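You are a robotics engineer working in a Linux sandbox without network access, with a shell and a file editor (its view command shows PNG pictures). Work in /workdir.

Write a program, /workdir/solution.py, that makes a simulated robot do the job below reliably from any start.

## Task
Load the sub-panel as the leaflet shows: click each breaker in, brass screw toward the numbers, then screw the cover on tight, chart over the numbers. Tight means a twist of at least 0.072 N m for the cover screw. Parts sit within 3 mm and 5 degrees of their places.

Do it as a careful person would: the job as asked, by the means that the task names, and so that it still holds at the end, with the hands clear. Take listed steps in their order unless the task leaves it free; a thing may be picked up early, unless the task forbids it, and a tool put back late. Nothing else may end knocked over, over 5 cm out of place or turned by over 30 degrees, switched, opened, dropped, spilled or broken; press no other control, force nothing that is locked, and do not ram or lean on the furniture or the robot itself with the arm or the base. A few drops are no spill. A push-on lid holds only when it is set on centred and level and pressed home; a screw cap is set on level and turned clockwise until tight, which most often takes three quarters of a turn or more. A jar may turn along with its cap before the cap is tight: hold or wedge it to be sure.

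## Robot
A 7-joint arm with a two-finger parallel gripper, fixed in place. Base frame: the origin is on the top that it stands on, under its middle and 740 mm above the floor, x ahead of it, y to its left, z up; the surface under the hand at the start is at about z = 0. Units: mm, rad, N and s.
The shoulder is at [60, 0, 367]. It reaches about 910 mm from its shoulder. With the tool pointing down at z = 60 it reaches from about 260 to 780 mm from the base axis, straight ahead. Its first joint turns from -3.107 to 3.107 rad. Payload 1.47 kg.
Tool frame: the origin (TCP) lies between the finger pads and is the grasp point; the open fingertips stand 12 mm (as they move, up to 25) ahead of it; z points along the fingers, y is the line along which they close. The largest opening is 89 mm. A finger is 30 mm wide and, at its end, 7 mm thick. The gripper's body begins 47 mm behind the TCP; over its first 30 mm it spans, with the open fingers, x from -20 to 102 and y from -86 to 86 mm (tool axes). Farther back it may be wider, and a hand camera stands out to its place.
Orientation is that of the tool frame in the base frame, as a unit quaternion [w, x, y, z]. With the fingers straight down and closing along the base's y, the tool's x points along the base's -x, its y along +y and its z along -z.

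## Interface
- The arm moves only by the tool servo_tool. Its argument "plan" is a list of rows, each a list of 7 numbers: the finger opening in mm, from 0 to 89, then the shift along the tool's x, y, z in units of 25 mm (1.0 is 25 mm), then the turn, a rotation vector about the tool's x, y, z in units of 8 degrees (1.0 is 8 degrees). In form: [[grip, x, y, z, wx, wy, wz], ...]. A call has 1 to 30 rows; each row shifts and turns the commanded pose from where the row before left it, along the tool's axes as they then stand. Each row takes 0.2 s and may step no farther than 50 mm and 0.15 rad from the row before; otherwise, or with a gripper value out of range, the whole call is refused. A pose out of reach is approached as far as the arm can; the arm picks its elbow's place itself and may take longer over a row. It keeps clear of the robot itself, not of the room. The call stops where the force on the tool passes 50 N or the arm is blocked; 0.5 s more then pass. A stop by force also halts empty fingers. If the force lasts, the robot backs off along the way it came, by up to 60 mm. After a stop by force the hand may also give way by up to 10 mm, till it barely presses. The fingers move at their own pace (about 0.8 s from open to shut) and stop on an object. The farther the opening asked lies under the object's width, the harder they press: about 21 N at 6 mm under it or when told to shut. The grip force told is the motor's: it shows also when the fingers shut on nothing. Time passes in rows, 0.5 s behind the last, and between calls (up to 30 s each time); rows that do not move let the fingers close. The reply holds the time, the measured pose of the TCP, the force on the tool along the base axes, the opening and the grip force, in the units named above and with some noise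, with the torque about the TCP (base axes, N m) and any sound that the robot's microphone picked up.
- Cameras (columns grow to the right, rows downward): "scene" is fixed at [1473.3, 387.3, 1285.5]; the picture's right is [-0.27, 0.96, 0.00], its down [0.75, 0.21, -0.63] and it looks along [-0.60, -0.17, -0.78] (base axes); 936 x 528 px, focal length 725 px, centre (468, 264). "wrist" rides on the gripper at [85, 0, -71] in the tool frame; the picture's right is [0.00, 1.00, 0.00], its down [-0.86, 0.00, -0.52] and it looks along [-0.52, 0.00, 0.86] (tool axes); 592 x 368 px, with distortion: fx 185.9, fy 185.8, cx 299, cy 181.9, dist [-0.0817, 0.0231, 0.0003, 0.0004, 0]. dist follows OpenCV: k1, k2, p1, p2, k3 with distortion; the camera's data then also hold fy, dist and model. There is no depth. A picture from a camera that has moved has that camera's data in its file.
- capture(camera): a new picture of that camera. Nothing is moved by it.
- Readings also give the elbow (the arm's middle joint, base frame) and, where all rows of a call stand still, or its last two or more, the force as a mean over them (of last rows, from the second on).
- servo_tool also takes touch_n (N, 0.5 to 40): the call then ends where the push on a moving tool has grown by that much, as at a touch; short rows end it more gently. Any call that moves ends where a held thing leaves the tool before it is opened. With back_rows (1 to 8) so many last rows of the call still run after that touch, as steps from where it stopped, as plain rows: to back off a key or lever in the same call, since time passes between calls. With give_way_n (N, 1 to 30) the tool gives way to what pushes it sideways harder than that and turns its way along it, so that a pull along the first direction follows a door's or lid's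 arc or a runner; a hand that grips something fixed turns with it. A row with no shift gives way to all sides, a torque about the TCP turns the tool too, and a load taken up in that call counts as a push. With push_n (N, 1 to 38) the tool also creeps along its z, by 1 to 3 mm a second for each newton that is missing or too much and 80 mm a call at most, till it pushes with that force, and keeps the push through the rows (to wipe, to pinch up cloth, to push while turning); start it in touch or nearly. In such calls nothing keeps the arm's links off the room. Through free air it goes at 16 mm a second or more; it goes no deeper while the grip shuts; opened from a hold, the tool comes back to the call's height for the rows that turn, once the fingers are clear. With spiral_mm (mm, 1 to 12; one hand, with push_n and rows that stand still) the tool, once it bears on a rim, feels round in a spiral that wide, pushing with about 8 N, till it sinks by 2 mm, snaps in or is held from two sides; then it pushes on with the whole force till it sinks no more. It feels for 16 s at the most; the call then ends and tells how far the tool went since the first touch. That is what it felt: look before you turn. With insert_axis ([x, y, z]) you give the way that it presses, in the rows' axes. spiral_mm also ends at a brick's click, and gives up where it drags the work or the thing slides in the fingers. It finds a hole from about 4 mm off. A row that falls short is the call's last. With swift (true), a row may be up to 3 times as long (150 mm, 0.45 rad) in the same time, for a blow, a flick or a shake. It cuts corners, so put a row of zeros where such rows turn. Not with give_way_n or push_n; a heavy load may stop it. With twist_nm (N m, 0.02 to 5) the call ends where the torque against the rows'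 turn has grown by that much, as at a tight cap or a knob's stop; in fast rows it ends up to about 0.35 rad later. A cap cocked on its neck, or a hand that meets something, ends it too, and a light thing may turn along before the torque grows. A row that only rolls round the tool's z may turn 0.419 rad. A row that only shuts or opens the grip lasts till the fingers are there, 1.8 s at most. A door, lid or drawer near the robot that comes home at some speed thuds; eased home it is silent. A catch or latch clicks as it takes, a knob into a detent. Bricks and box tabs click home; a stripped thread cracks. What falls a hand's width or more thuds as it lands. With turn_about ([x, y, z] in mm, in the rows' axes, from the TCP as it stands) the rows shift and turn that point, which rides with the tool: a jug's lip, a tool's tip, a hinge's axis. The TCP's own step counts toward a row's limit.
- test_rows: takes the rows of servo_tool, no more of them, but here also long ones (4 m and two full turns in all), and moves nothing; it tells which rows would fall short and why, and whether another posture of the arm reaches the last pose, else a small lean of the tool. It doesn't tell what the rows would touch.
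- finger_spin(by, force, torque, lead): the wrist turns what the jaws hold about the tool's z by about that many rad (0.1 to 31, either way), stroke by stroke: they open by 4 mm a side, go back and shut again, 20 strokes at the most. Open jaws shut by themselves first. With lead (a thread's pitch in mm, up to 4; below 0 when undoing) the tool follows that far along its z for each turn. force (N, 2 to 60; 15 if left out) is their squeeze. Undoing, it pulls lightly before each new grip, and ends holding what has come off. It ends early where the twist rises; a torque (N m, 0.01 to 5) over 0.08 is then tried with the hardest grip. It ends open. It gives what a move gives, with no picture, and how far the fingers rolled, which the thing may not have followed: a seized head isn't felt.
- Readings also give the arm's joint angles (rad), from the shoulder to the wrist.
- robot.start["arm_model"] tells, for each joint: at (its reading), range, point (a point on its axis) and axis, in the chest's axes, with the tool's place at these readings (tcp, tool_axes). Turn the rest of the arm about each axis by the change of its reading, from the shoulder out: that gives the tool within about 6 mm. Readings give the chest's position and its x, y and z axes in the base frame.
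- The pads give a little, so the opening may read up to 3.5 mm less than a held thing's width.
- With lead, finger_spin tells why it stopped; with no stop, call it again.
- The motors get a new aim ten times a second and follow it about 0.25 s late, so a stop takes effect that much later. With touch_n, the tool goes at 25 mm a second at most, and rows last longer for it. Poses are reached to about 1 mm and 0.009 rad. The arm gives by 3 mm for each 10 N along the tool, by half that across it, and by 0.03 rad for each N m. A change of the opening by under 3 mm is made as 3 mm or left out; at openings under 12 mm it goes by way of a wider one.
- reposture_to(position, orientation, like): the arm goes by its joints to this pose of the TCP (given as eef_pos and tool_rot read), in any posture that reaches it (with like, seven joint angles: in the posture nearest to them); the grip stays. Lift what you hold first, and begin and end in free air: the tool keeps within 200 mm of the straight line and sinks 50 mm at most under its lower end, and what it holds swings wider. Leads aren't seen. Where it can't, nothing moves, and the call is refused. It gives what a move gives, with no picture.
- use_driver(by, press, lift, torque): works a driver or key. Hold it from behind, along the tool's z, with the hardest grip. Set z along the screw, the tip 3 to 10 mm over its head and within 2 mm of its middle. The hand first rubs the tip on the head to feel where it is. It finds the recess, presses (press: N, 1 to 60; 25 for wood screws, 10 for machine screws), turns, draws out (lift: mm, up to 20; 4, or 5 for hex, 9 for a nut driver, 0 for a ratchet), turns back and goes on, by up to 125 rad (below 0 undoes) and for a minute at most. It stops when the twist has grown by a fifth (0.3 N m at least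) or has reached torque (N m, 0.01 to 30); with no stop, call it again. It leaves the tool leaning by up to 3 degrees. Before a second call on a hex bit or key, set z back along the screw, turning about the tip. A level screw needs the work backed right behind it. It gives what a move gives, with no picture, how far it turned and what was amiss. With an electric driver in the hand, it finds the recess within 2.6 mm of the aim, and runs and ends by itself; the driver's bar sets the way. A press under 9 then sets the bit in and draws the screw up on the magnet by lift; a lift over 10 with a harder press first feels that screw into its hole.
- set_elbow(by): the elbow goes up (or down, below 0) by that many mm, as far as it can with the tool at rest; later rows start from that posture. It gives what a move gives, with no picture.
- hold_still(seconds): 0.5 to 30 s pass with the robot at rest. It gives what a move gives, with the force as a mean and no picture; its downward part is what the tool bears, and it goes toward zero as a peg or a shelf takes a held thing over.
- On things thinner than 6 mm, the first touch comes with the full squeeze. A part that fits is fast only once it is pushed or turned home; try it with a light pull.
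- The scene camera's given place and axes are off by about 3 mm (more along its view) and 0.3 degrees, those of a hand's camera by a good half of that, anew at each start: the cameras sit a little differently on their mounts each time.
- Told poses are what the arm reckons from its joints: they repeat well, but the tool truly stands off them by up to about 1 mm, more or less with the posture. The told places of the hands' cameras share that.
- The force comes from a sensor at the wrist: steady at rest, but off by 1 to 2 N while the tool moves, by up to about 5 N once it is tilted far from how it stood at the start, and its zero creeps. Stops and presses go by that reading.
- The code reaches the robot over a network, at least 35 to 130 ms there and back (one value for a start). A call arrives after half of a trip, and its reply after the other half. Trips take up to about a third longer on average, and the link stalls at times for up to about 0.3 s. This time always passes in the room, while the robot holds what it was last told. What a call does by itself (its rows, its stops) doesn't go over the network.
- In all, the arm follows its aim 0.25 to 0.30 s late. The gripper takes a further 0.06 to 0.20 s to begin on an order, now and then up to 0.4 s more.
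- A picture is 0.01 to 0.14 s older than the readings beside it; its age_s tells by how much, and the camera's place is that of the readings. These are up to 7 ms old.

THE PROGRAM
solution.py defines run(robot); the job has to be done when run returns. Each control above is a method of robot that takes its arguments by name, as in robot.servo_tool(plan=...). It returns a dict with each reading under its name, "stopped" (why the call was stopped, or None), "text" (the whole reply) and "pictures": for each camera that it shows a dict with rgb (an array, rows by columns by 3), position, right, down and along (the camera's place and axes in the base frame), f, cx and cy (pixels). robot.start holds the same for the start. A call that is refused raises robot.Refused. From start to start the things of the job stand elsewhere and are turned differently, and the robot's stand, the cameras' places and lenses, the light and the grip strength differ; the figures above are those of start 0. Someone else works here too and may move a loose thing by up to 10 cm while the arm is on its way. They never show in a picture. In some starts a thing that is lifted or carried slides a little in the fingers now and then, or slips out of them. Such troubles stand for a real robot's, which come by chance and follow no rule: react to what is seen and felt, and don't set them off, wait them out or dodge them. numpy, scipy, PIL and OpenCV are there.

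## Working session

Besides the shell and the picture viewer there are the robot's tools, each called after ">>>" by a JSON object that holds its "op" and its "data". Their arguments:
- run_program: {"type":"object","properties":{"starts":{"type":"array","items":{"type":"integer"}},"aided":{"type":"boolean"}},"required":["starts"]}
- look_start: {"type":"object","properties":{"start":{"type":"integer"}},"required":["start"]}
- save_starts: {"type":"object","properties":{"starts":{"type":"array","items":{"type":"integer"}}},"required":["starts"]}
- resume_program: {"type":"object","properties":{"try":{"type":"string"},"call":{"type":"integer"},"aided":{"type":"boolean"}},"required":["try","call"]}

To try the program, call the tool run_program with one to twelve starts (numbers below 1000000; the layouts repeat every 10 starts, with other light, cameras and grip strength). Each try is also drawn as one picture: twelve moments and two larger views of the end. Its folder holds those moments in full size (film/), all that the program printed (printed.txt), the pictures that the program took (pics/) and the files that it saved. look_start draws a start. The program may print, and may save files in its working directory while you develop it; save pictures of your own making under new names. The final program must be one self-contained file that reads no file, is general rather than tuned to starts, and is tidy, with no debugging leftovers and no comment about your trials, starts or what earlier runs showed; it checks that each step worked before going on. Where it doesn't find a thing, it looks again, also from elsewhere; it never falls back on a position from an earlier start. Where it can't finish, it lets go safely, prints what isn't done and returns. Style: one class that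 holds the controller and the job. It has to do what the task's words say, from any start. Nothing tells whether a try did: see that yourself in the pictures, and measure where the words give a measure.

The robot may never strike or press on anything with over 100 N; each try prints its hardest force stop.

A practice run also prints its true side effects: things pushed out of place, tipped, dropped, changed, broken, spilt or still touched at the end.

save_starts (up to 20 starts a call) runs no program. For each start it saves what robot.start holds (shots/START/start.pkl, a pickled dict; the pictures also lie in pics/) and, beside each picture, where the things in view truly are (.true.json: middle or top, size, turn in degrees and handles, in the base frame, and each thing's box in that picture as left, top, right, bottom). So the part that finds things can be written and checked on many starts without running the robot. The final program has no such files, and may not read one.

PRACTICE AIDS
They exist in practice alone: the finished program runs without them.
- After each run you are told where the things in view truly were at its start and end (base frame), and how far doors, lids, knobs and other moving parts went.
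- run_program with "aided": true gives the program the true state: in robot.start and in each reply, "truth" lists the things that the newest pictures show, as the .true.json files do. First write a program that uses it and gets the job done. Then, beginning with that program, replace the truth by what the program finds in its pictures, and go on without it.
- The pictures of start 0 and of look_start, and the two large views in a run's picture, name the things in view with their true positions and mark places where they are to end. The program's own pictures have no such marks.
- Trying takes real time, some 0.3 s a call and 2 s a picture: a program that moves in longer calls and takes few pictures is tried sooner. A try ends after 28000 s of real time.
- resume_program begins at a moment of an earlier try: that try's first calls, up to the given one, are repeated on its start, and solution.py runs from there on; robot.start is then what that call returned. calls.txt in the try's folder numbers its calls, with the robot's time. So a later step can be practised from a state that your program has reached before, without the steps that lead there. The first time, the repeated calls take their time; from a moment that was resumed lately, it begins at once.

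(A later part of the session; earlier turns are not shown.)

View /workdir/v/sc0.png

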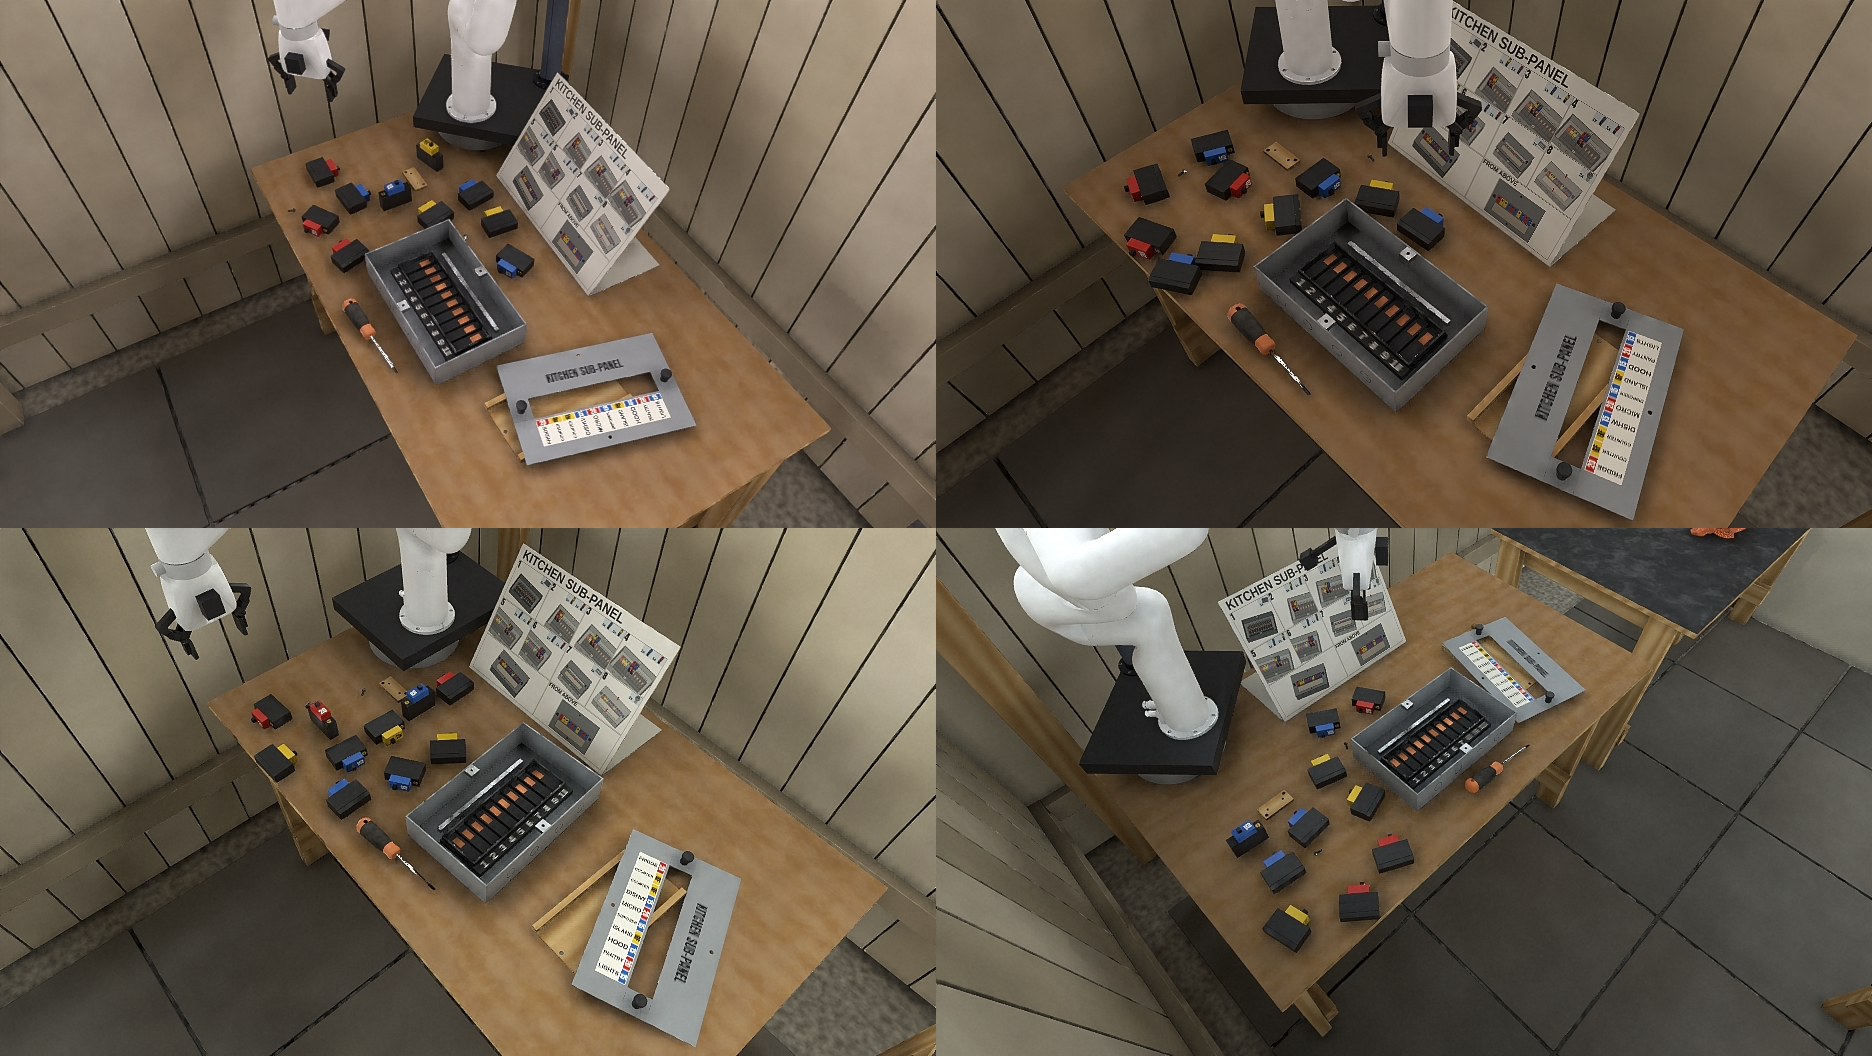

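View /workdir/v/sc1.png

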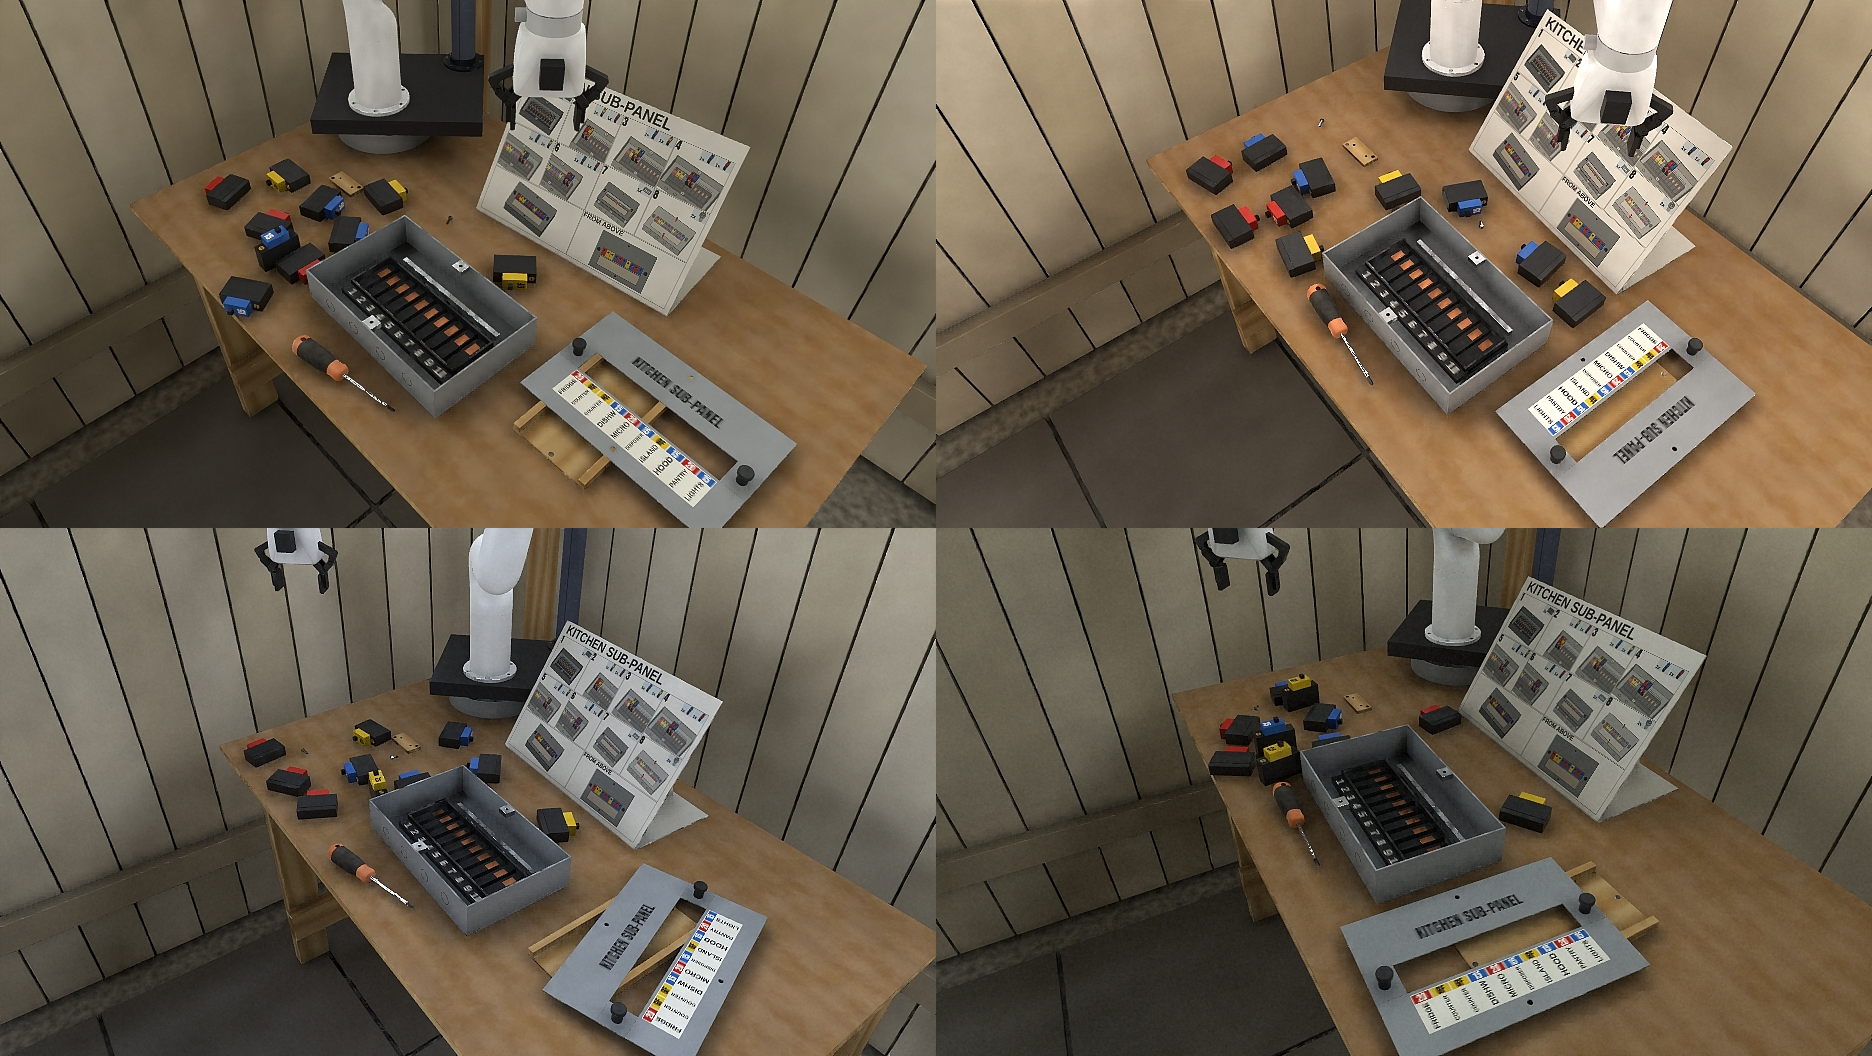

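View /workdir/v/sc2.png

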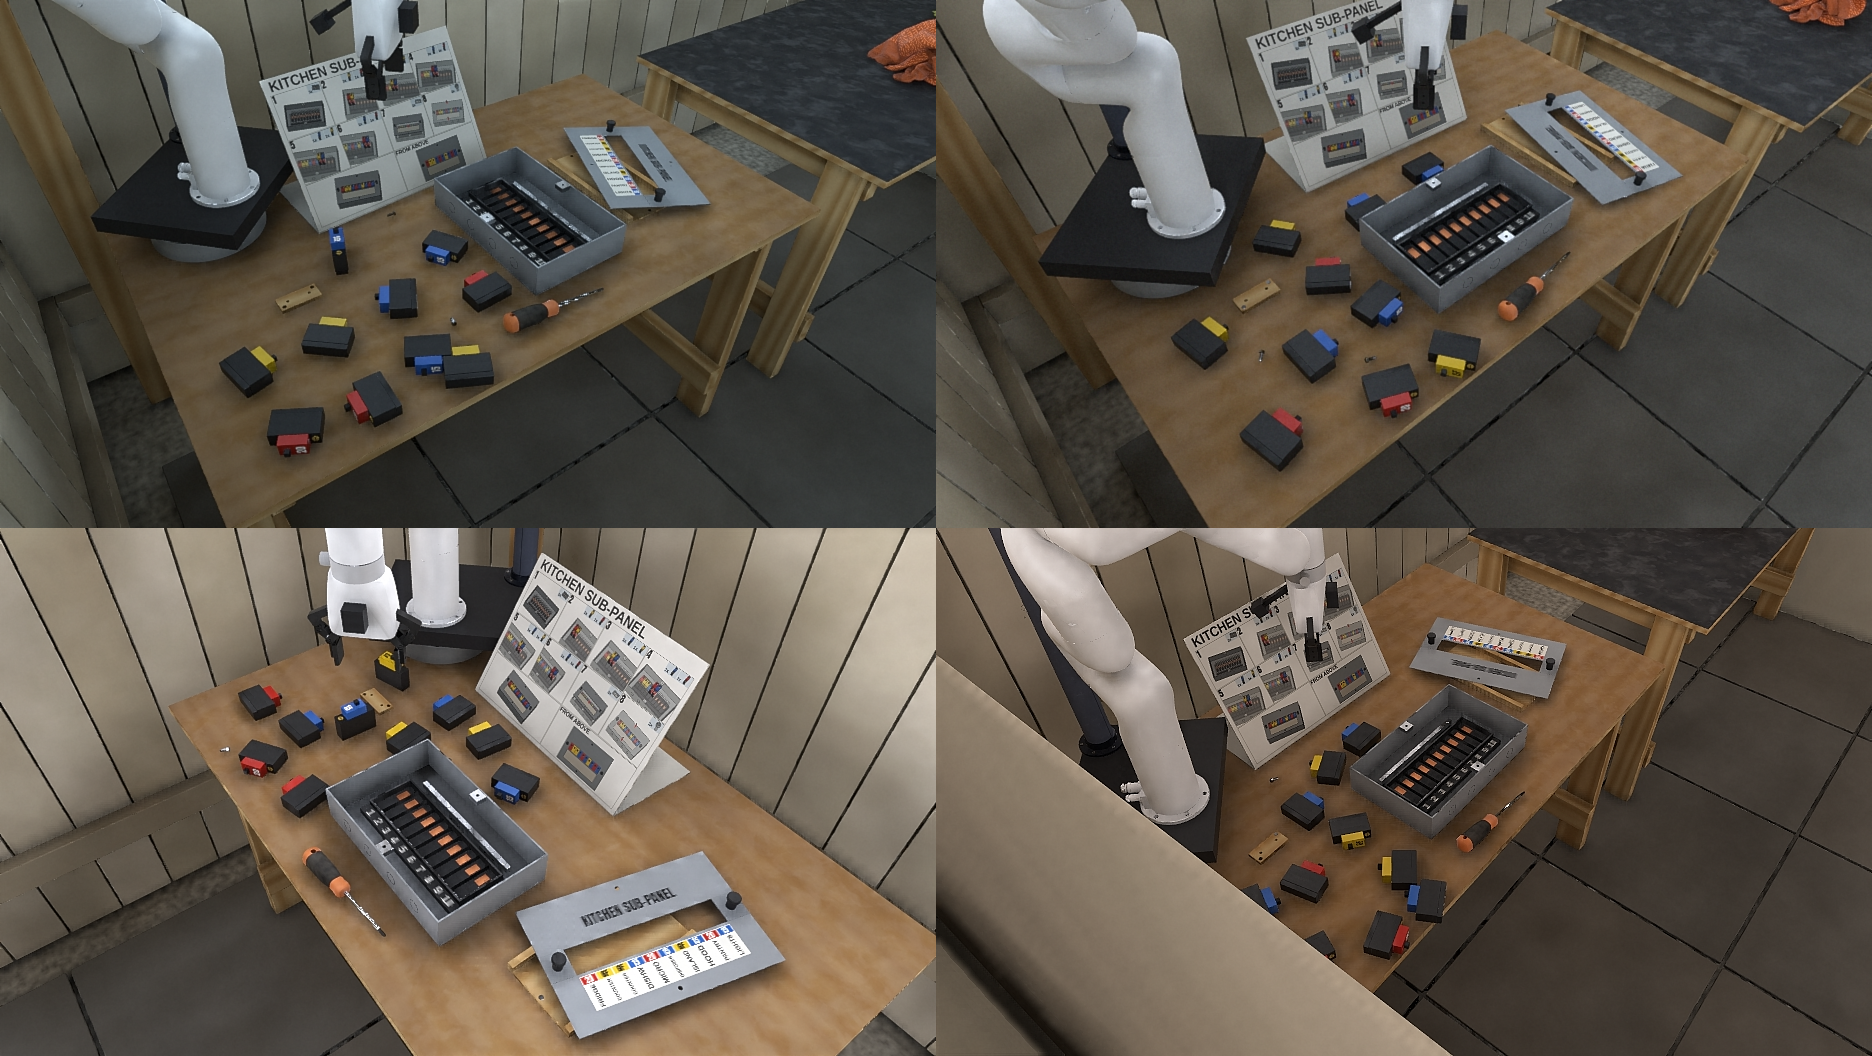

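```bash
cd /workdir; mkdir -p dev; cat > dev/base.py <<'EOF'
import numpy as np, cv2, time, pickle
from scipy.spatial.transform import Rotation as Rot

def unit(v):
    v=np.asarray(v,float); return v/np.linalg.norm(v)
def down(yaw):
    c,s=np.cos(yaw),np.sin(yaw)
    return np.array([[-c,-s,0],[-s,c,0],[0,0,-1.0]])
def rv(axis,a): return Rot.from_rotvec(unit(axis)*a).as_matrix()
CAM=np.array([85,0,-71.]); ALONG=np.array([-0.5167,0,0.8562])
class B:
    def __init__(s,robot):
        s.r=robot; s.grip=robot.start['opening']; s.take(robot.start); s.n=0
    def take(s,o):
        s.o=o; s.p=np.array(o['eef_pos'],float); q=o['tool_rot']; s.R=Rot.from_quat([q[1],q[2],q[3],q[0]]).as_matrix(); s.q=np.array(o['joint angles']); return o
    def rows(s,p,R,step=45,ang=0.14,p0=None,R0=None,grip=None):
        p0=s.p if p0 is None else p0; R0=s.R if R0 is None else R0
        d=np.asarray(p,float)-p0; w=Rot.from_matrix(R0.T@R).as_rotvec()
        n=int(max(1,np.ceil(np.linalg.norm(d)/step),np.ceil(np.linalg.norm(w)/ang)))
        out=[]; Rc=R0; dR=Rot.from_rotvec(w/n).as_matrix()
        for i in range(n):
            out.append([s.grip if grip is None else grip,*(Rc.T@d/n/25),*(w/n/np.radians(8))]); Rc=Rc@dR
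        return [[float(x) for x in r] for r in out]
    def move(s,p,R=None,step=45,ang=0.14,grip=None,**k):
        R=s.R if R is None else R
        if grip is not None: s.grip=grip
        rows=s.rows(p,R,step,ang)
        while rows:
            o=s.take(s.r.servo_tool(plan=rows[:30],**k)); rows=rows[30:]
            if o['stopped']: print('STOP',o['stopped']); break
        print('move',np.round(p,1),'->',s.p,'ang err',round(np.degrees(Rot.from_matrix(R.T@s.R).magnitude()),2),'F',o['ft_force'],'q',s.q)
        return o
    def setgrip(s,g):
        s.grip=g; o=s.take(s.r.servo_tool(plan=[[g,0,0,0,0,0,0]])); print('grip',g,o['opening'],o['grasp_force']); return o
    def snap(s,name,cam='wrist'):
        o=s.r.capture(camera=cam); pic=o['pictures'][cam]
        pickle.dump({'pic':dict(pic),'truth':o.get('truth'),'p':s.p,'R':s.R,'opening':s.o['opening']},open(name+'.pkl','wb'))
        cv2.imwrite(name+'.png',np.asarray(pic['rgb'])[:,:,::-1]); return o
    def view(s,target,dist,yaw,pitch=0):
        # camera at dist from target; pitch 0 = tool straight down
        R=down(yaw)@rv([0,1,0],pitch)
        a=R@ALONG; c=np.asarray(target,float)-a*dist
        return c-R@CAM,R
EOF
cat dev/base.py > solution.py; cat >> solution.py <<'EOF'
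def run(robot):
    b=B(robot)
    print(robot.start.get('truth'))
    t=time.time()
    o=b.move([450,-100,300],down(0)); print(o['text']); print(o.keys(), o['pictures'].keys(), time.time()-t)
    o=b.snap('a0'); print(o['text'],o.keys())
    # leaflet at (277,314), yaw 43
    n=np.array([np.sin(np.radians(43)),-np.cos(np.radians(43)),0]); u=np.array([-n[1],n[0],0])
    c=np.array([277,314,133.])+n*30
    yaw=np.radians(133)
    b.move([500,100,330],down(yaw))
    p,R=b.view(c,300,yaw,np.radians(-15)); print(p,R)
    b.move(p,R); b.snap('leaf')
    for i,(du,dz) in enumerate([(-110,70),(110,70),(110,0),(-110,0)]):
        p,R=b.view(c+u*du+np.array([0,0,dz])-n*dz*0.45,190,yaw,np.radians(-15))
        print(robot.test_rows(plan=b.rows(p,R))['text'])
        b.move(p,R); b.snap(f'leaf{i}')
EOF
python3 - <<'EOF'
import sys; sys.path.insert(0,'/workdir/dev')
from base import *
yaw=np.radians(133)
for pit in (-15,15):
    R=down(yaw)@rv([0,1,0],np.radians(pit)); print(R@ALONG, R[:,2], R@CAM)
EOF
```

```text
[-0.49151263  0.52708277 -0.69329389] [-0.17651416  0.18928827 -0.96592583] [ 68.52709117 -73.48630836  46.58111483]
[-0.18924978  0.20294554 -0.96075749] [ 0.17651416 -0.18928827 -0.96592583] [ 43.46207984 -46.60737449  90.5803525 ]
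```

>>> {"op": "run_program", "data": {"starts": [0], "aided": true}}

```text
start 0: the program ran to its end; ended at 15 s after 17 calls; force stops 0; side effects: none; picture: runs/003_start0/film.png
truly, at the start (base frame, mm): grey sub-panel middle [605.0, 89.0, 33.0], turned 45.0 degrees; sub-panel cover middle [741.0, 437.0, 29.0], turned 119.0 degrees; twenty amp breaker middle [294.0, -316.0, 12.0], turned -46.0 degrees; ground fault breaker middle [362.0, -12.0, 12.0], turned 56.0 degrees; ground fault breaker middle [339.0, 141.0, 12.0], turned 40.0 degrees; fifteen amp breaker middle [460.0, 206.0, 12.0], turned 157.0 degrees; twenty amp breaker middle [530.0, -163.0, 12.0], turned 58.0 degrees; fifteen amp breaker middle [357.0, -209.0, 12.0], turned -41.0 degrees; ground fault breaker middle [185.0, -74.0, 37.0], turned -30.0 degrees; fifteen amp breaker middle [268.0, 62.0, 12.0], turned 53.0 degrees; twenty amp breaker middle [463.0, -264.0, 12.0], turned 166.0 degrees; fifteen amp breaker middle [343.0, -111.0, 37.0], turned 43.0 degrees; cover screw middle [436.0, -345.0, 4.0], turned -75.0 degrees; cover screw middle [408.0, 82.0, 4.0], turned 0.0 degrees
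truly, at the end (base frame, mm): grey sub-panel middle [605.0, 89.0, 33.0], turned 45.0 degrees; sub-panel cover middle [741.0, 437.0, 29.0], turned 119.0 degrees; twenty amp breaker middle [294.0, -316.0, 12.0], turned -46.0 degrees; ground fault breaker middle [362.0, -12.0, 12.0], turned 56.0 degrees; ground fault breaker middle [339.0, 141.0, 12.0], turned 40.0 degrees; fifteen amp breaker middle [460.0, 206.0, 12.0], turned 157.0 degrees; twenty amp breaker middle [530.0, -163.0, 12.0], turned 58.0 degrees; fifteen amp breaker middle [357.0, -209.0, 12.0], turned -41.0 degrees; ground fault breaker middle [185.0, -74.0, 37.0], turned -30.0 degrees; fifteen amp breaker middle [268.0, 62.0, 12.0], turned 53.0 degrees; twenty amp breaker middle [463.0, -264.0, 12.0], turned 166.0 degrees; fifteen amp breaker middle [343.0, -111.0, 37.0], turned 43.0 degrees; leaflet middle [277.0, 314.0, 133.0], turned 43.0 degrees
ot_top_z': [0.0, 25.0]}, {'name': 'twenty amp breaker', 'centre': [463.0, -264.0, 12.0], 'size': [25.0, 75.0, 73.0], 'yaw': 166.0, 'tilt': 90, 'foot_top_z': [0.0, 25.0]}, {'name': 'fifteen amp breaker', 'centre': [343.0, -111.0, 37.0], 'size': [25.0, 75.0, 73.0], 'yaw': 43.0, 'tilt': 0, 'foot_top_z': [0.0, 73.0]}, {'name': 'cover screw', 'centre': [436.0, -345.0, 4.0], 'size': [9.0, 9.0, 18.0], 'yaw': -75.0, 'tilt': 79, 'foot_top_z': [-3.0, 10.0]}, {'name': 'cover screw', 'centre': [408.0, 82.0, 4.0], 'size': [9.0, 9.0, 18.0], 'yaw': 0.0, 'tilt': 79, 'foot_top_z': [-3.0, 10.0]}]
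move [ 450 -100  300] -> [ 449.2 -101.4  300.4] ang err 0.0 F [-0.1, -0.4, 0.1] q [-0.707 -0.213  0.431  2.327  0.105  1.012  2.801]
t: 2.5
eef_pos: [449.2, -101.4, 300.4]
tool_rot: [0.0, 0.0, 1.0, 0.0]
ft_force: [-0.1, -0.4, 0.1]
torque: [0.06, -0.02, -0.01]
opening: 89.0
grasp_force: 0.0
joint angles: [-0.707, -0.213, 0.431, 2.327, 0.105, 1.012, 2.801]
elbow: [61.8, 27.1, 663.1]
joints allow a turn about the tool's z of: [1.047, -5.934]
chest position: [-0.1, -0.0, 367.0]
chest axes: [[1.0, 0.0, 0.0], [0.0, 1.0, 0.0], [0.0, 0.0, 1.0]]
dict_keys(['stopped', 'text', 't', 'eef_pos', 'tool_rot', 'ft_force', 'torque', 'opening', 'grasp_force', 'joint angles', 'elbow', "joints allow a turn about the tool's z of", 'chest position', 'chest axes', 'truth', 'pictures']) dict_keys([]) 0.6233921051025391
taken dict_keys(['stopped', 'text', 'taken', 'truth', 'pictures'])
move [500 100 330] -> [500.2 100.2 329.2] ang err 0.24 F [-0.1, -0.2, 0.3] q [-0.29  -0.065  0.503  2.098  0.038  1.103  1.012]
[376.38664904 207.42086737 294.40705273] [[ 0.65875983 -0.7313537  -0.17651416]
 [-0.70643343 -0.68199836  0.18928827]
 [-0.25881905  0.         -0.96592583]]
move [376.4 207.4 294.4] -> [377.  208.3 293.5] ang err 0.55 F [0.0, -0.7, 1.1] q [-0.19  -0.257  0.606  2.354  0.424  1.126  1.007]
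every row is in reach
move [220.4 213.4 288.1] -> [221.1 214.1 288.8] ang err 0.46 F [0.2, -0.3, 0.5] q [ 0.079 -0.819  0.553  2.726  0.677  1.314  1.052]
every row is in reach
move [381.3 363.5 288.1] -> [380.8 364.2 289. ] ang err 0.08 F [0.1, -0.5, 0.7] q [-0.129  0.143  0.902  2.065  0.18   0.99   1.489]
every row is in reach
move [402.8 340.4 218.1] -> [402.6 339.7 218.3] ang err 0.21 F [0.0, -0.1, 0.7] q [-0.108  0.284  0.824  2.147  0.075  0.813  1.463]
every row is in reach
move [241.9 190.4 218.1] -> [242.4 190.5 217.9] ang err 0.52 F [-0.2, -0.3, 0.8] q [-0.042 -0.684  0.686  2.847  0.78   1.077  0.869]
```

```bash
cd /workdir; ls -R runs/003_start0 | head -60; cat runs/003_start0/calls.txt; python3 -c "
import cv2,numpy as np,glob
d='runs/003_start0/'
f=lambda n: cv2.resize(cv2.imread(glob.glob(d+'**/'+n+'.png',recursive=True)[0]),None,fx=1.6,fy=1.6,interpolation=cv2.INTER_CUBIC)
cv2.imwrite('v/a.png',np.vstack([np.hstack([f('leaf0'),f('leaf1')]),np.hstack([f('leaf3'),f('leaf2')])]))
cv2.imwrite('v/b.png',np.hstack([f('a0'),f('leaf')]))
"
```

```text
runs/003_start0:
a0.pkl
a0.png
calls.txt
film
film.png
leaf.pkl
leaf.png
leaf0.pkl
leaf0.png
leaf1.pkl
leaf1.png
leaf2.pkl
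leaf2.png
leaf3.pkl
leaf3.png
pics
printed.txt
solution.py

runs/003_start0/film:
00_0s.png
01_0s.png
02_7s.png
03_7s.png
04_7s.png
05_7s.png
06_12s.png
07_12s.png
08_12s.png
09_12s.png
10_15s.png
11_15s.png

runs/003_start0/pics:
000_scene.json
000_scene.png
000_wrist.json
000_wrist.png
002_wrist.json
002_wrist.png
006_wrist.json
006_wrist.png
009_wrist.json
009_wrist.png
013_wrist.json
013_wrist.png
016_wrist.json
016_wrist.png
019_wrist.json
019_wrist.png
1 2.5 s servo_tool
2 2.6 s capture
3 6.7 s servo_tool
4 8.1 s servo_tool
5 8.2 s capture
6 8.3 s test_rows
7 10.4 s servo_tool
8 10.4 s capture
9 10.5 s test_rows
10 12.3 s servo_tool
11 12.3 s capture
12 12.4 s test_rows
13 13.5 s servo_tool
14 13.6 s capture
15 13.7 s test_rows
16 15.2 s servo_tool
17 15.3 s capture
```

View /workdir/v/a.png

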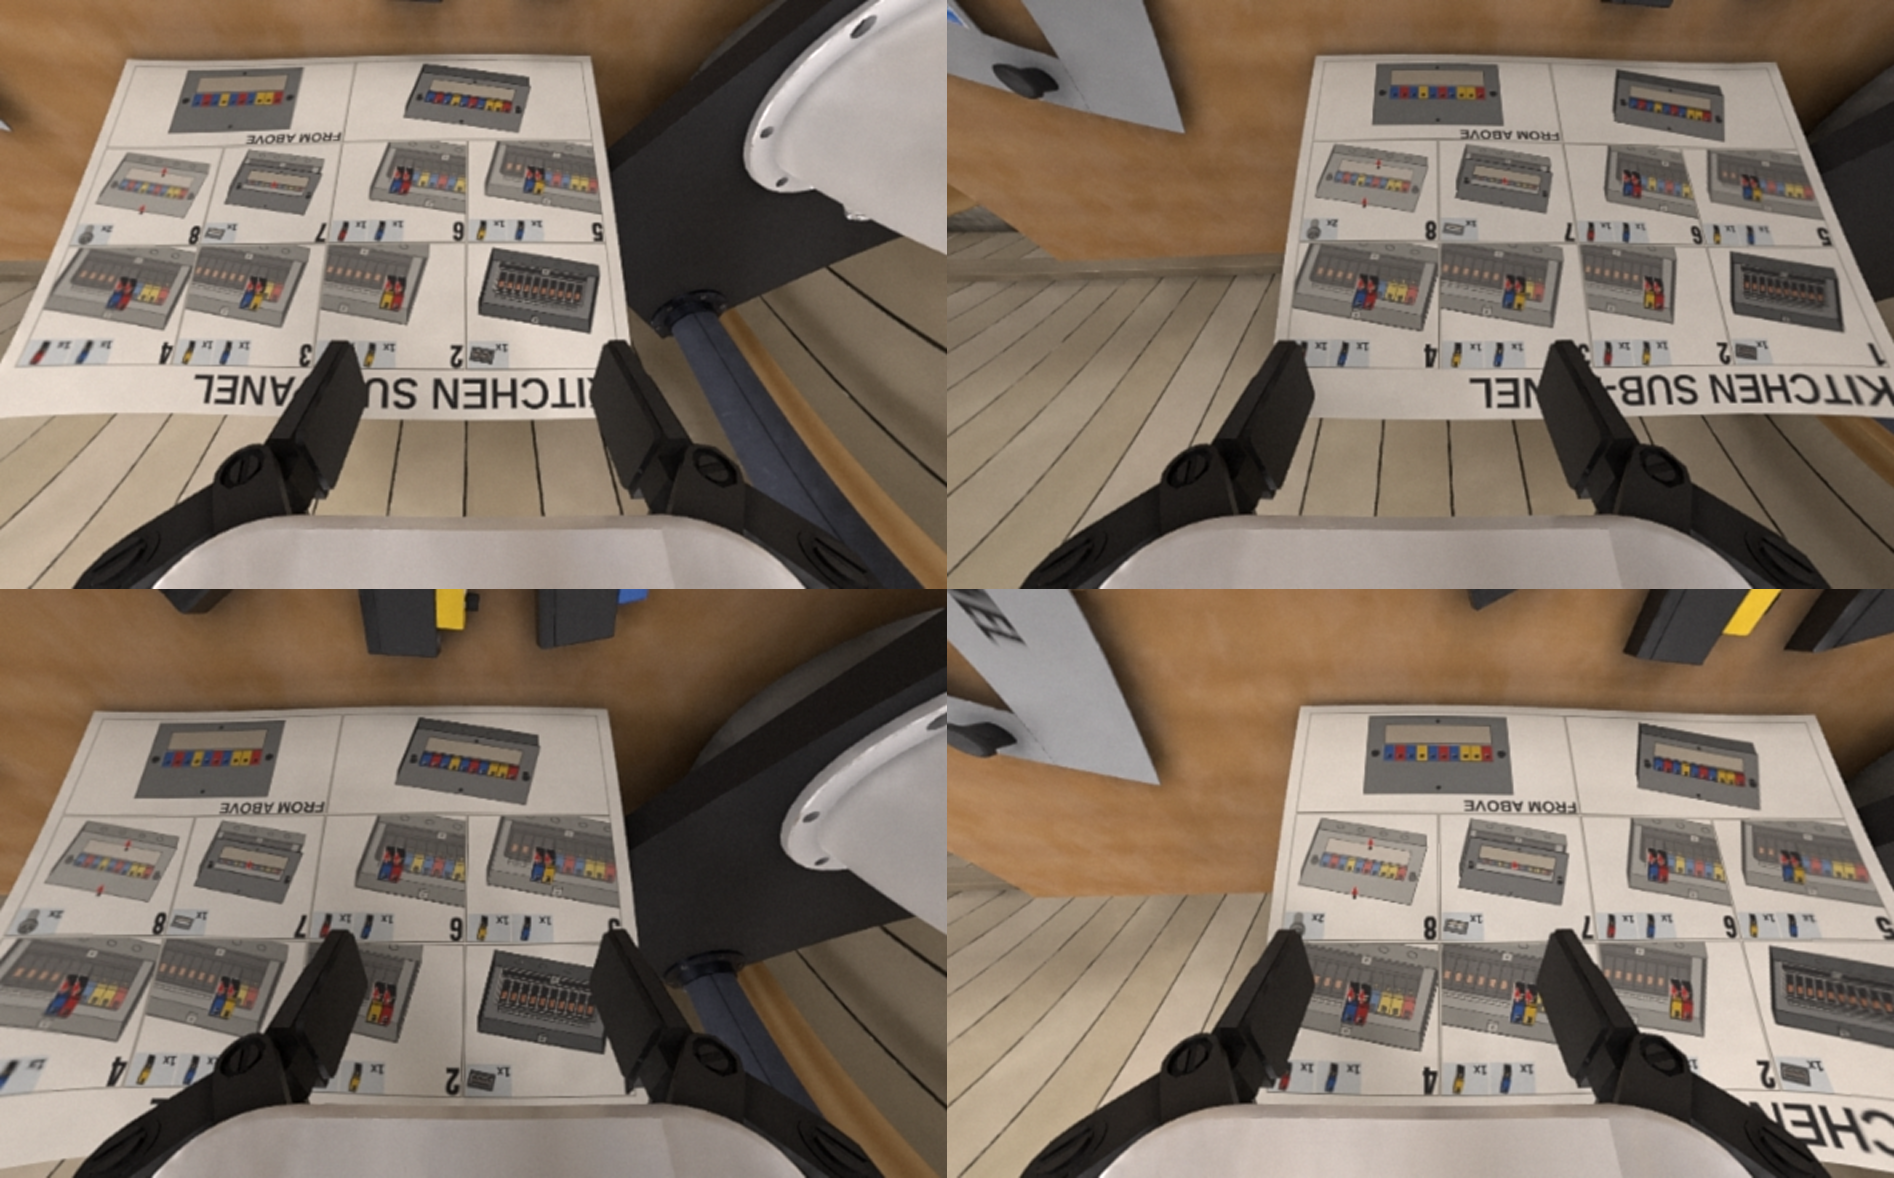

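```bash
cd /workdir; cat dev/base.py > solution.py; cat >> solution.py <<'EOF'
def run(robot):
    b=B(robot); r=np.radians
    def V(name,t,d,yaw,pit):
        p,R=b.view(t,d,r(yaw),r(pit)); 
        x=robot.test_rows(plan=b.rows(p,R)[:30])['text']
        if 'every' not in x: print(name,x)
        b.move(p,R); b.snap(name)
    b.move([450,-100,300],down(0))
    # panel
    V('pan0',[605,89,20],260,-45,25)
    V('pan1',[605,89,20],190,-45,25)
    V('pan2',[605-70,89-70,20],170,-45,25)
    V('pan3',[605,89,20],220,-45,0)
    V('pan4',[605,89,20],250,45,0)
    V('pan5',[605-70,89-70,20],170,45,0)
    V('pan6',[605,89,20],220,135,0)
    n=np.array([np.sin(np.radians(43)),-np.cos(np.radians(43)),0]); u=np.array([-n[1],n[0],0])
    b.move([500,150,300])
    c=np.array([277,314,133.])+n*30
    V('leaf8',c+u*150+np.array([0,0,-15]),140,133,-20)
    b.move([500,150,300],down(r(90)))
    # cover
    V('cov0',[741,437,20],260,29,0)
    V('cov1',[741,437,20],330,29,15)
    V('cov2',[800,320,20],160,29,0)
    b.move([500,0,300],down(0))
    V('drv0',[727,-30,15],200,-39,15)
    V('drv1',[780,30,15],140,-39,15)
    b.move([500,0,250],down(0))
    V('scr0',[408,82,4],170,0,20)
    b.move([450,-200,250],down(0))
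    V('scr1',[436,-345,4],140,0,20)
    V('scr2',[436,-345,4],140,-60,0)
    V('brk0',[294,-316,12],170,-46,28)
    V('brk1',[294,-316,12],170,-46,0)
    b.move([350,-200,250],down(r(-46)))
    V('brk2',[343,-111,60],160,-47,28)
    V('brk3',[343,-111,40],170,-47,-10)
    V('brk4',[343,-111,40],170,43,-10)
    V('blk0',[255,-90,10],200,-47,28)
EOF
```

```text
(no output)
```

>>> {"op": "run_program", "data": {"starts": [0], "aided": true}}

```text
start 0: the program ran to its end; ended at 56 s after 73 calls; force stops 0; side effects: none; picture: runs/004_start0/film.png
truly, at the start (base frame, mm): grey sub-panel middle [605.0, 89.0, 33.0], turned 45.0 degrees; sub-panel cover middle [741.0, 437.0, 29.0], turned 119.0 degrees; twenty amp breaker middle [294.0, -316.0, 12.0], turned -46.0 degrees; ground fault breaker middle [362.0, -12.0, 12.0], turned 56.0 degrees; ground fault breaker middle [339.0, 141.0, 12.0], turned 40.0 degrees; fifteen amp breaker middle [460.0, 206.0, 12.0], turned 157.0 degrees; twenty amp breaker middle [530.0, -163.0, 12.0], turned 58.0 degrees; fifteen amp breaker middle [357.0, -209.0, 12.0], turned -41.0 degrees; ground fault breaker middle [185.0, -74.0, 37.0], turned -30.0 degrees; fifteen amp breaker middle [268.0, 62.0, 12.0], turned 53.0 degrees; twenty amp breaker middle [463.0, -264.0, 12.0], turned 166.0 degrees; fifteen amp breaker middle [343.0, -111.0, 37.0], turned 43.0 degrees; cover screw middle [436.0, -345.0, 4.0], turned -75.0 degrees; cover screw middle [408.0, 82.0, 4.0], turned 0.0 degrees
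truly, at the end (base frame, mm): grey sub-panel middle [605.0, 89.0, 33.0], turned 45.0 degrees; sub-panel cover middle [741.0, 437.0, 29.0], turned 119.0 degrees; twenty amp breaker middle [294.0, -316.0, 12.0], turned -46.0 degrees; ground fault breaker middle [362.0, -12.0, 12.0], turned 56.0 degrees; ground fault breaker middle [339.0, 141.0, 12.0], turned 40.0 degrees; fifteen amp breaker middle [460.0, 206.0, 12.0], turned 157.0 degrees; twenty amp breaker middle [530.0, -163.0, 12.0], turned 58.0 degrees; fifteen amp breaker middle [357.0, -209.0, 12.0], turned -41.0 degrees; ground fault breaker middle [185.0, -74.0, 37.0], turned -30.0 degrees; fifteen amp breaker middle [268.0, 62.0, 12.0], turned 53.0 degrees; twenty amp breaker middle [463.0, -264.0, 12.0], turned 166.0 degrees; fifteen amp breaker middle [343.0, -111.0, 37.0], turned 43.0 degrees; cover screw middle [408.0, 81.0, 3.0], turned -54.0 degrees
5.2 116.6] -> [677.7 -28.9 158.7] ang err 9.49 F [-0.1, -0.7, 0.4] q [-2.566 -1.536  1.478  1.176  1.567  1.874  3.063]
drv1 would fall short: row 1, 2, 3, 4 (row 1: joint 7 at its end (1 is at the shoulder); short by 41.0 mm and 0.035 rad; no clear posture reaches the last pose from here; it does with the tool turned by [0.052, -0.506, -0.105] rad about the base axes)
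move [799.3  14.3  58.9] -> [678.3 -28.  159.1] ang err 9.61 F [0.0, -0.5, 0.4] q [-2.564 -1.534  1.478  1.178  1.569  1.873  3.061]
move [500   0 250] -> [4.990e+02 3.000e-01 2.493e+02] ang err 0.58 F [-0.1, 0.2, 0.1] q [-1.864 -1.593  1.215  2.162  1.395  1.874  2.236]
move [430.8  82.   75. ] -> [431.1  81.5  78.4] ang err 0.65 F [1.9, -1.1, 7.2] q [-1.684 -1.674  1.62   2.121  1.45   1.854  2.442]
move [ 450 -200  250] -> [ 448.4 -200.   245.3] ang err 0.5 F [0.2, -0.1, 0.1] q [-2.302 -1.482  1.274  2.164  1.323  1.77   1.782]
move [ 464.6 -345.    45.6] -> [ 464.7 -345.6   45.8] ang err 0.4 F [0.5, 0.1, 0.4] q [-2.861 -1.719  1.635  1.543  1.389  1.606  1.88 ]
move [ 442.3 -356.    52.9] -> [ 443.1 -356.4   53.3] ang err 0.27 F [-0.1, -0.2, 0.4] q [-2.775 -1.649  1.686  1.892  1.684  1.491  2.651]
move [ 316.6 -339.4   79.2] -> [ 316.4 -339.4   79.8] ang err 0.35 F [0.7, -0.5, 1.2] q [-2.979 -1.611  1.656  1.806  1.264  1.815  2.262]
move [ 292.  -314.    86.6] -> [ 291.5 -313.9   87.1] ang err 0.3 F [-0.3, 0.0, 0.0] q [-2.59  -1.602  1.66   2.405  1.653  1.534  2.089]
move [ 350 -200  250] -> [ 350.6 -200.9  249.4] ang err 0.39 F [0.1, -0.1, 0.4] q [-2.22  -1.532  1.182  2.44   1.237  1.789  2.382]
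move [ 365.5 -135.2  117.2] -> [ 365.8 -134.4  116.3] ang err 0.26 F [0.9, -1.0, 0.9] q [-2.342 -1.522  1.602  2.189  1.272  1.927  2.527]
brk3 would fall short: row 5 (row 5: the arm would meet the robot's body; short by 9.0 mm and 0.122 rad; another posture of the arm reaches the last pose)
move [332.3 -99.5 112.9] -> [ 338.3 -106.3  114. ] ang err 6.61 F [-0.2, -0.2, -0.1] q [-1.667 -1.662  1.613  2.772  1.674  1.59   2.665]
brk4 would fall short: row 1, 2, 3, 4, 5, 6, 7, 8, 9, 10, 11, 12 (row 1: the arm would meet the robot's body; short by 1.0 mm and 0.122 rad; another posture of the arm reaches the last pose)
move [ 331.5 -121.7  112.9] -> [ 338.3 -106.5  114. ] ang err 89.13 F [-0.1, -0.2, 0.0] q [-1.669 -1.662  1.613  2.772  1.674  1.59   2.648]
move [ 276.1 -112.6  107.1] -> [ 275.5 -112.5  107.3] ang err 0.36 F [-0.2, -0.8, 1.7] q [-2.166 -1.541  1.625  2.508  1.274  1.878  2.389]
```

```bash
cd /workdir; cat > dev/mont.py <<'EOF'
import cv2,numpy as np,sys,glob
d=sys.argv[1]; out=sys.argv[2]; sc=float(sys.argv[3]); cols=int(sys.argv[4]); names=sys.argv[5:]
ims=[]
for n in names:
    fs=sorted(glob.glob(f'{d}/{n}.png'))
    for f in fs:
        im=cv2.resize(cv2.imread(f),None,fx=sc,fy=sc,interpolation=cv2.INTER_CUBIC)
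        cv2.putText(im,f.split('/')[-1][:-4],(4,16),0,0.55,(0,255,0),1); ims.append(im)
h=max(i.shape[0] for i in ims); w=max(i.shape[1] for i in ims)
ims=[cv2.copyMakeBorder(i,0,h-i.shape[0],0,w-i.shape[1],0) for i in ims]
while len(ims)%cols: ims.append(np.zeros_like(ims[0]))
cv2.imwrite(out,np.vstack([np.hstack(ims[i:i+cols]) for i in range(0,len(ims),cols)]))
EOF
grep -v "^\[" runs/004_start0/printed.txt | head -22 | cut -c1-250
python3 dev/mont.py runs/004_start0 v/a.png 1.6 2 pan0 pan1 pan2 pan3 pan4 pan5
python3 dev/mont.py runs/004_start0 v/b.png 1.6 2 leaf8 cov0 cov2 drv0 scr1 scr2
python3 dev/mont.py runs/004_start0 v/c.png 1.6 2 brk0 brk1 brk2 blk0
```

```text
move [ 450 -100  300] -> [ 449.5 -101.5  300.4] ang err 0.0 F [-0.1, -0.2, 0.1] q [-0.707 -0.213  0.431  2.325  0.105  1.012  2.803]
pan0 would fall short: row 6, 7 (row 6: joint 7 at its end (1 is at the shoulder); short by 15.0 mm and 0.052 rad; another posture of the arm reaches the last pose)
move [618.7  75.3 178.3] -> [584.4  40.6 201.8] ang err 10.37 F [0.1, -0.4, 1.3] q [-2.297 -1.607  1.297  1.553  1.611  2.197  3.061]
pan1 would fall short: row 1, 2, 3 (row 1: joint 7 at its end (1 is at the shoulder); short by 33.0 mm and 0.07 rad; another posture of the arm reaches the last pose)
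move [624.   70.  108.7] -> [584.9  42.8 200.1] ang err 10.4 F [0.3, -0.7, 0.8] q [-2.283 -1.557  1.351  1.553  1.56   2.147  3.065]
pan2 would fall short: row 2 (row 2: joint 7 at its end (1 is at the shoulder); short by 41.0 mm and 0.07 rad; another posture of the arm reaches the last pose)
move [555.5  -1.5  88.8] -> [574.2  29.9 162.6] ang err 7.68 F [0.1, -0.4, 0.7] q [-2.288 -1.637  1.377  1.606  1.62   2.152  3.058]
pan3 would fall short: row 1, 2, 3 (row 1: joint 7 at its end (1 is at the shoulder); short by 27.0 mm and 0.122 rad; another posture of the arm reaches the last pose)
move [584.7 109.3 137.4] -> [574.4  30.9 162.6] ang err 22.78 F [0.2, -0.6, 0.9] q [-2.274 -1.588  1.421  1.611  1.574  2.1    3.06 ]
move [573.8  57.8 163. ] -> [574.2  58.3 162.7] ang err 0.12 F [-0.5, 0.2, 0.5] q [-1.913 -1.702  1.382  1.929  1.627  1.792  1.676]
move [533.   17.   94.6] -> [532.5  16.6  94.7] ang err 0.32 F [0.3, -0.5, 0.2] q [-1.84  -1.669  1.592  2.115  1.669  1.602  1.546]
move [625.3  68.7 137.4] -> [625.6  68.5 137.1] ang err 0.29 F [0.2, 0.2, -0.1] q [-2.032 -1.628  1.482  1.709  1.613  1.667  0.192]
move [500 150 300] -> [498.9 149.4 299.5] ang err 0.68 F [-0.1, 0.3, 0.0] q [-1.632 -1.51   1.14   1.998  1.326  1.927  0.236]
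move [410.4 390.8 168.3] -> [409.3 391.5 168.5] ang err 0.69 F [0.4, -0.5, 1.0] q [-1.358 -1.532  1.464  1.901  1.733  1.934  0.756]
move [500 150 300] -> [500.2 149.1 300.7] ang err 0.38 F [-0.3, 0.4, 0.1] q [-1.644 -1.511  1.136  1.99   1.333  1.939  1.025]
cov0 would fall short: row 8 (row 8: the arm is stretched; short by 45.0 mm and 0.14 rad; no clear posture reaches the last pose from here; it does with the tool turned by [0.506, -0.14, 0.0] rad about the base axes)
move [697.8 413.1 171.6] -> [671.8 378.5 187.2] ang err 7.73 F [0.1, -0.2, -0.5] q [-2.372 -1.496  1.419  0.428  1.679  1.702  2.845]
cov1 would fall short: row 1, 2, 3 (row 1: the arm is stretched; short by 29.0 mm and 0.105 rad; no clear posture reaches the last pose from here)
move [716.6 423.5 246.5] -> [671.5 379.7 186.6] ang err 17.04 F [0.0, 0.3, 0.9] q [-2.368 -1.496  1.419  0.433  1.679  1.7    2.841]
cov2 would fall short: row 1, 2, 3, 4 (row 1: the arm is stretched; short by 42.0 mm and 0.035 rad; no clear posture reaches the last pose from here)
move [802.  321.1  86. ] -> [673.  378.7 185.5] ang err 7.84 F [-0.1, 0.2, 0.2] q [-2.396 -1.494  1.421  0.387  1.684  1.696  2.857]
move [500   0 300] -> [498.6   0.6 300.5] ang err 0.36 F [0.0, 0.0, 0.5] q [-1.866 -1.44   1.155  2.087  1.246  1.857  2.257]
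```

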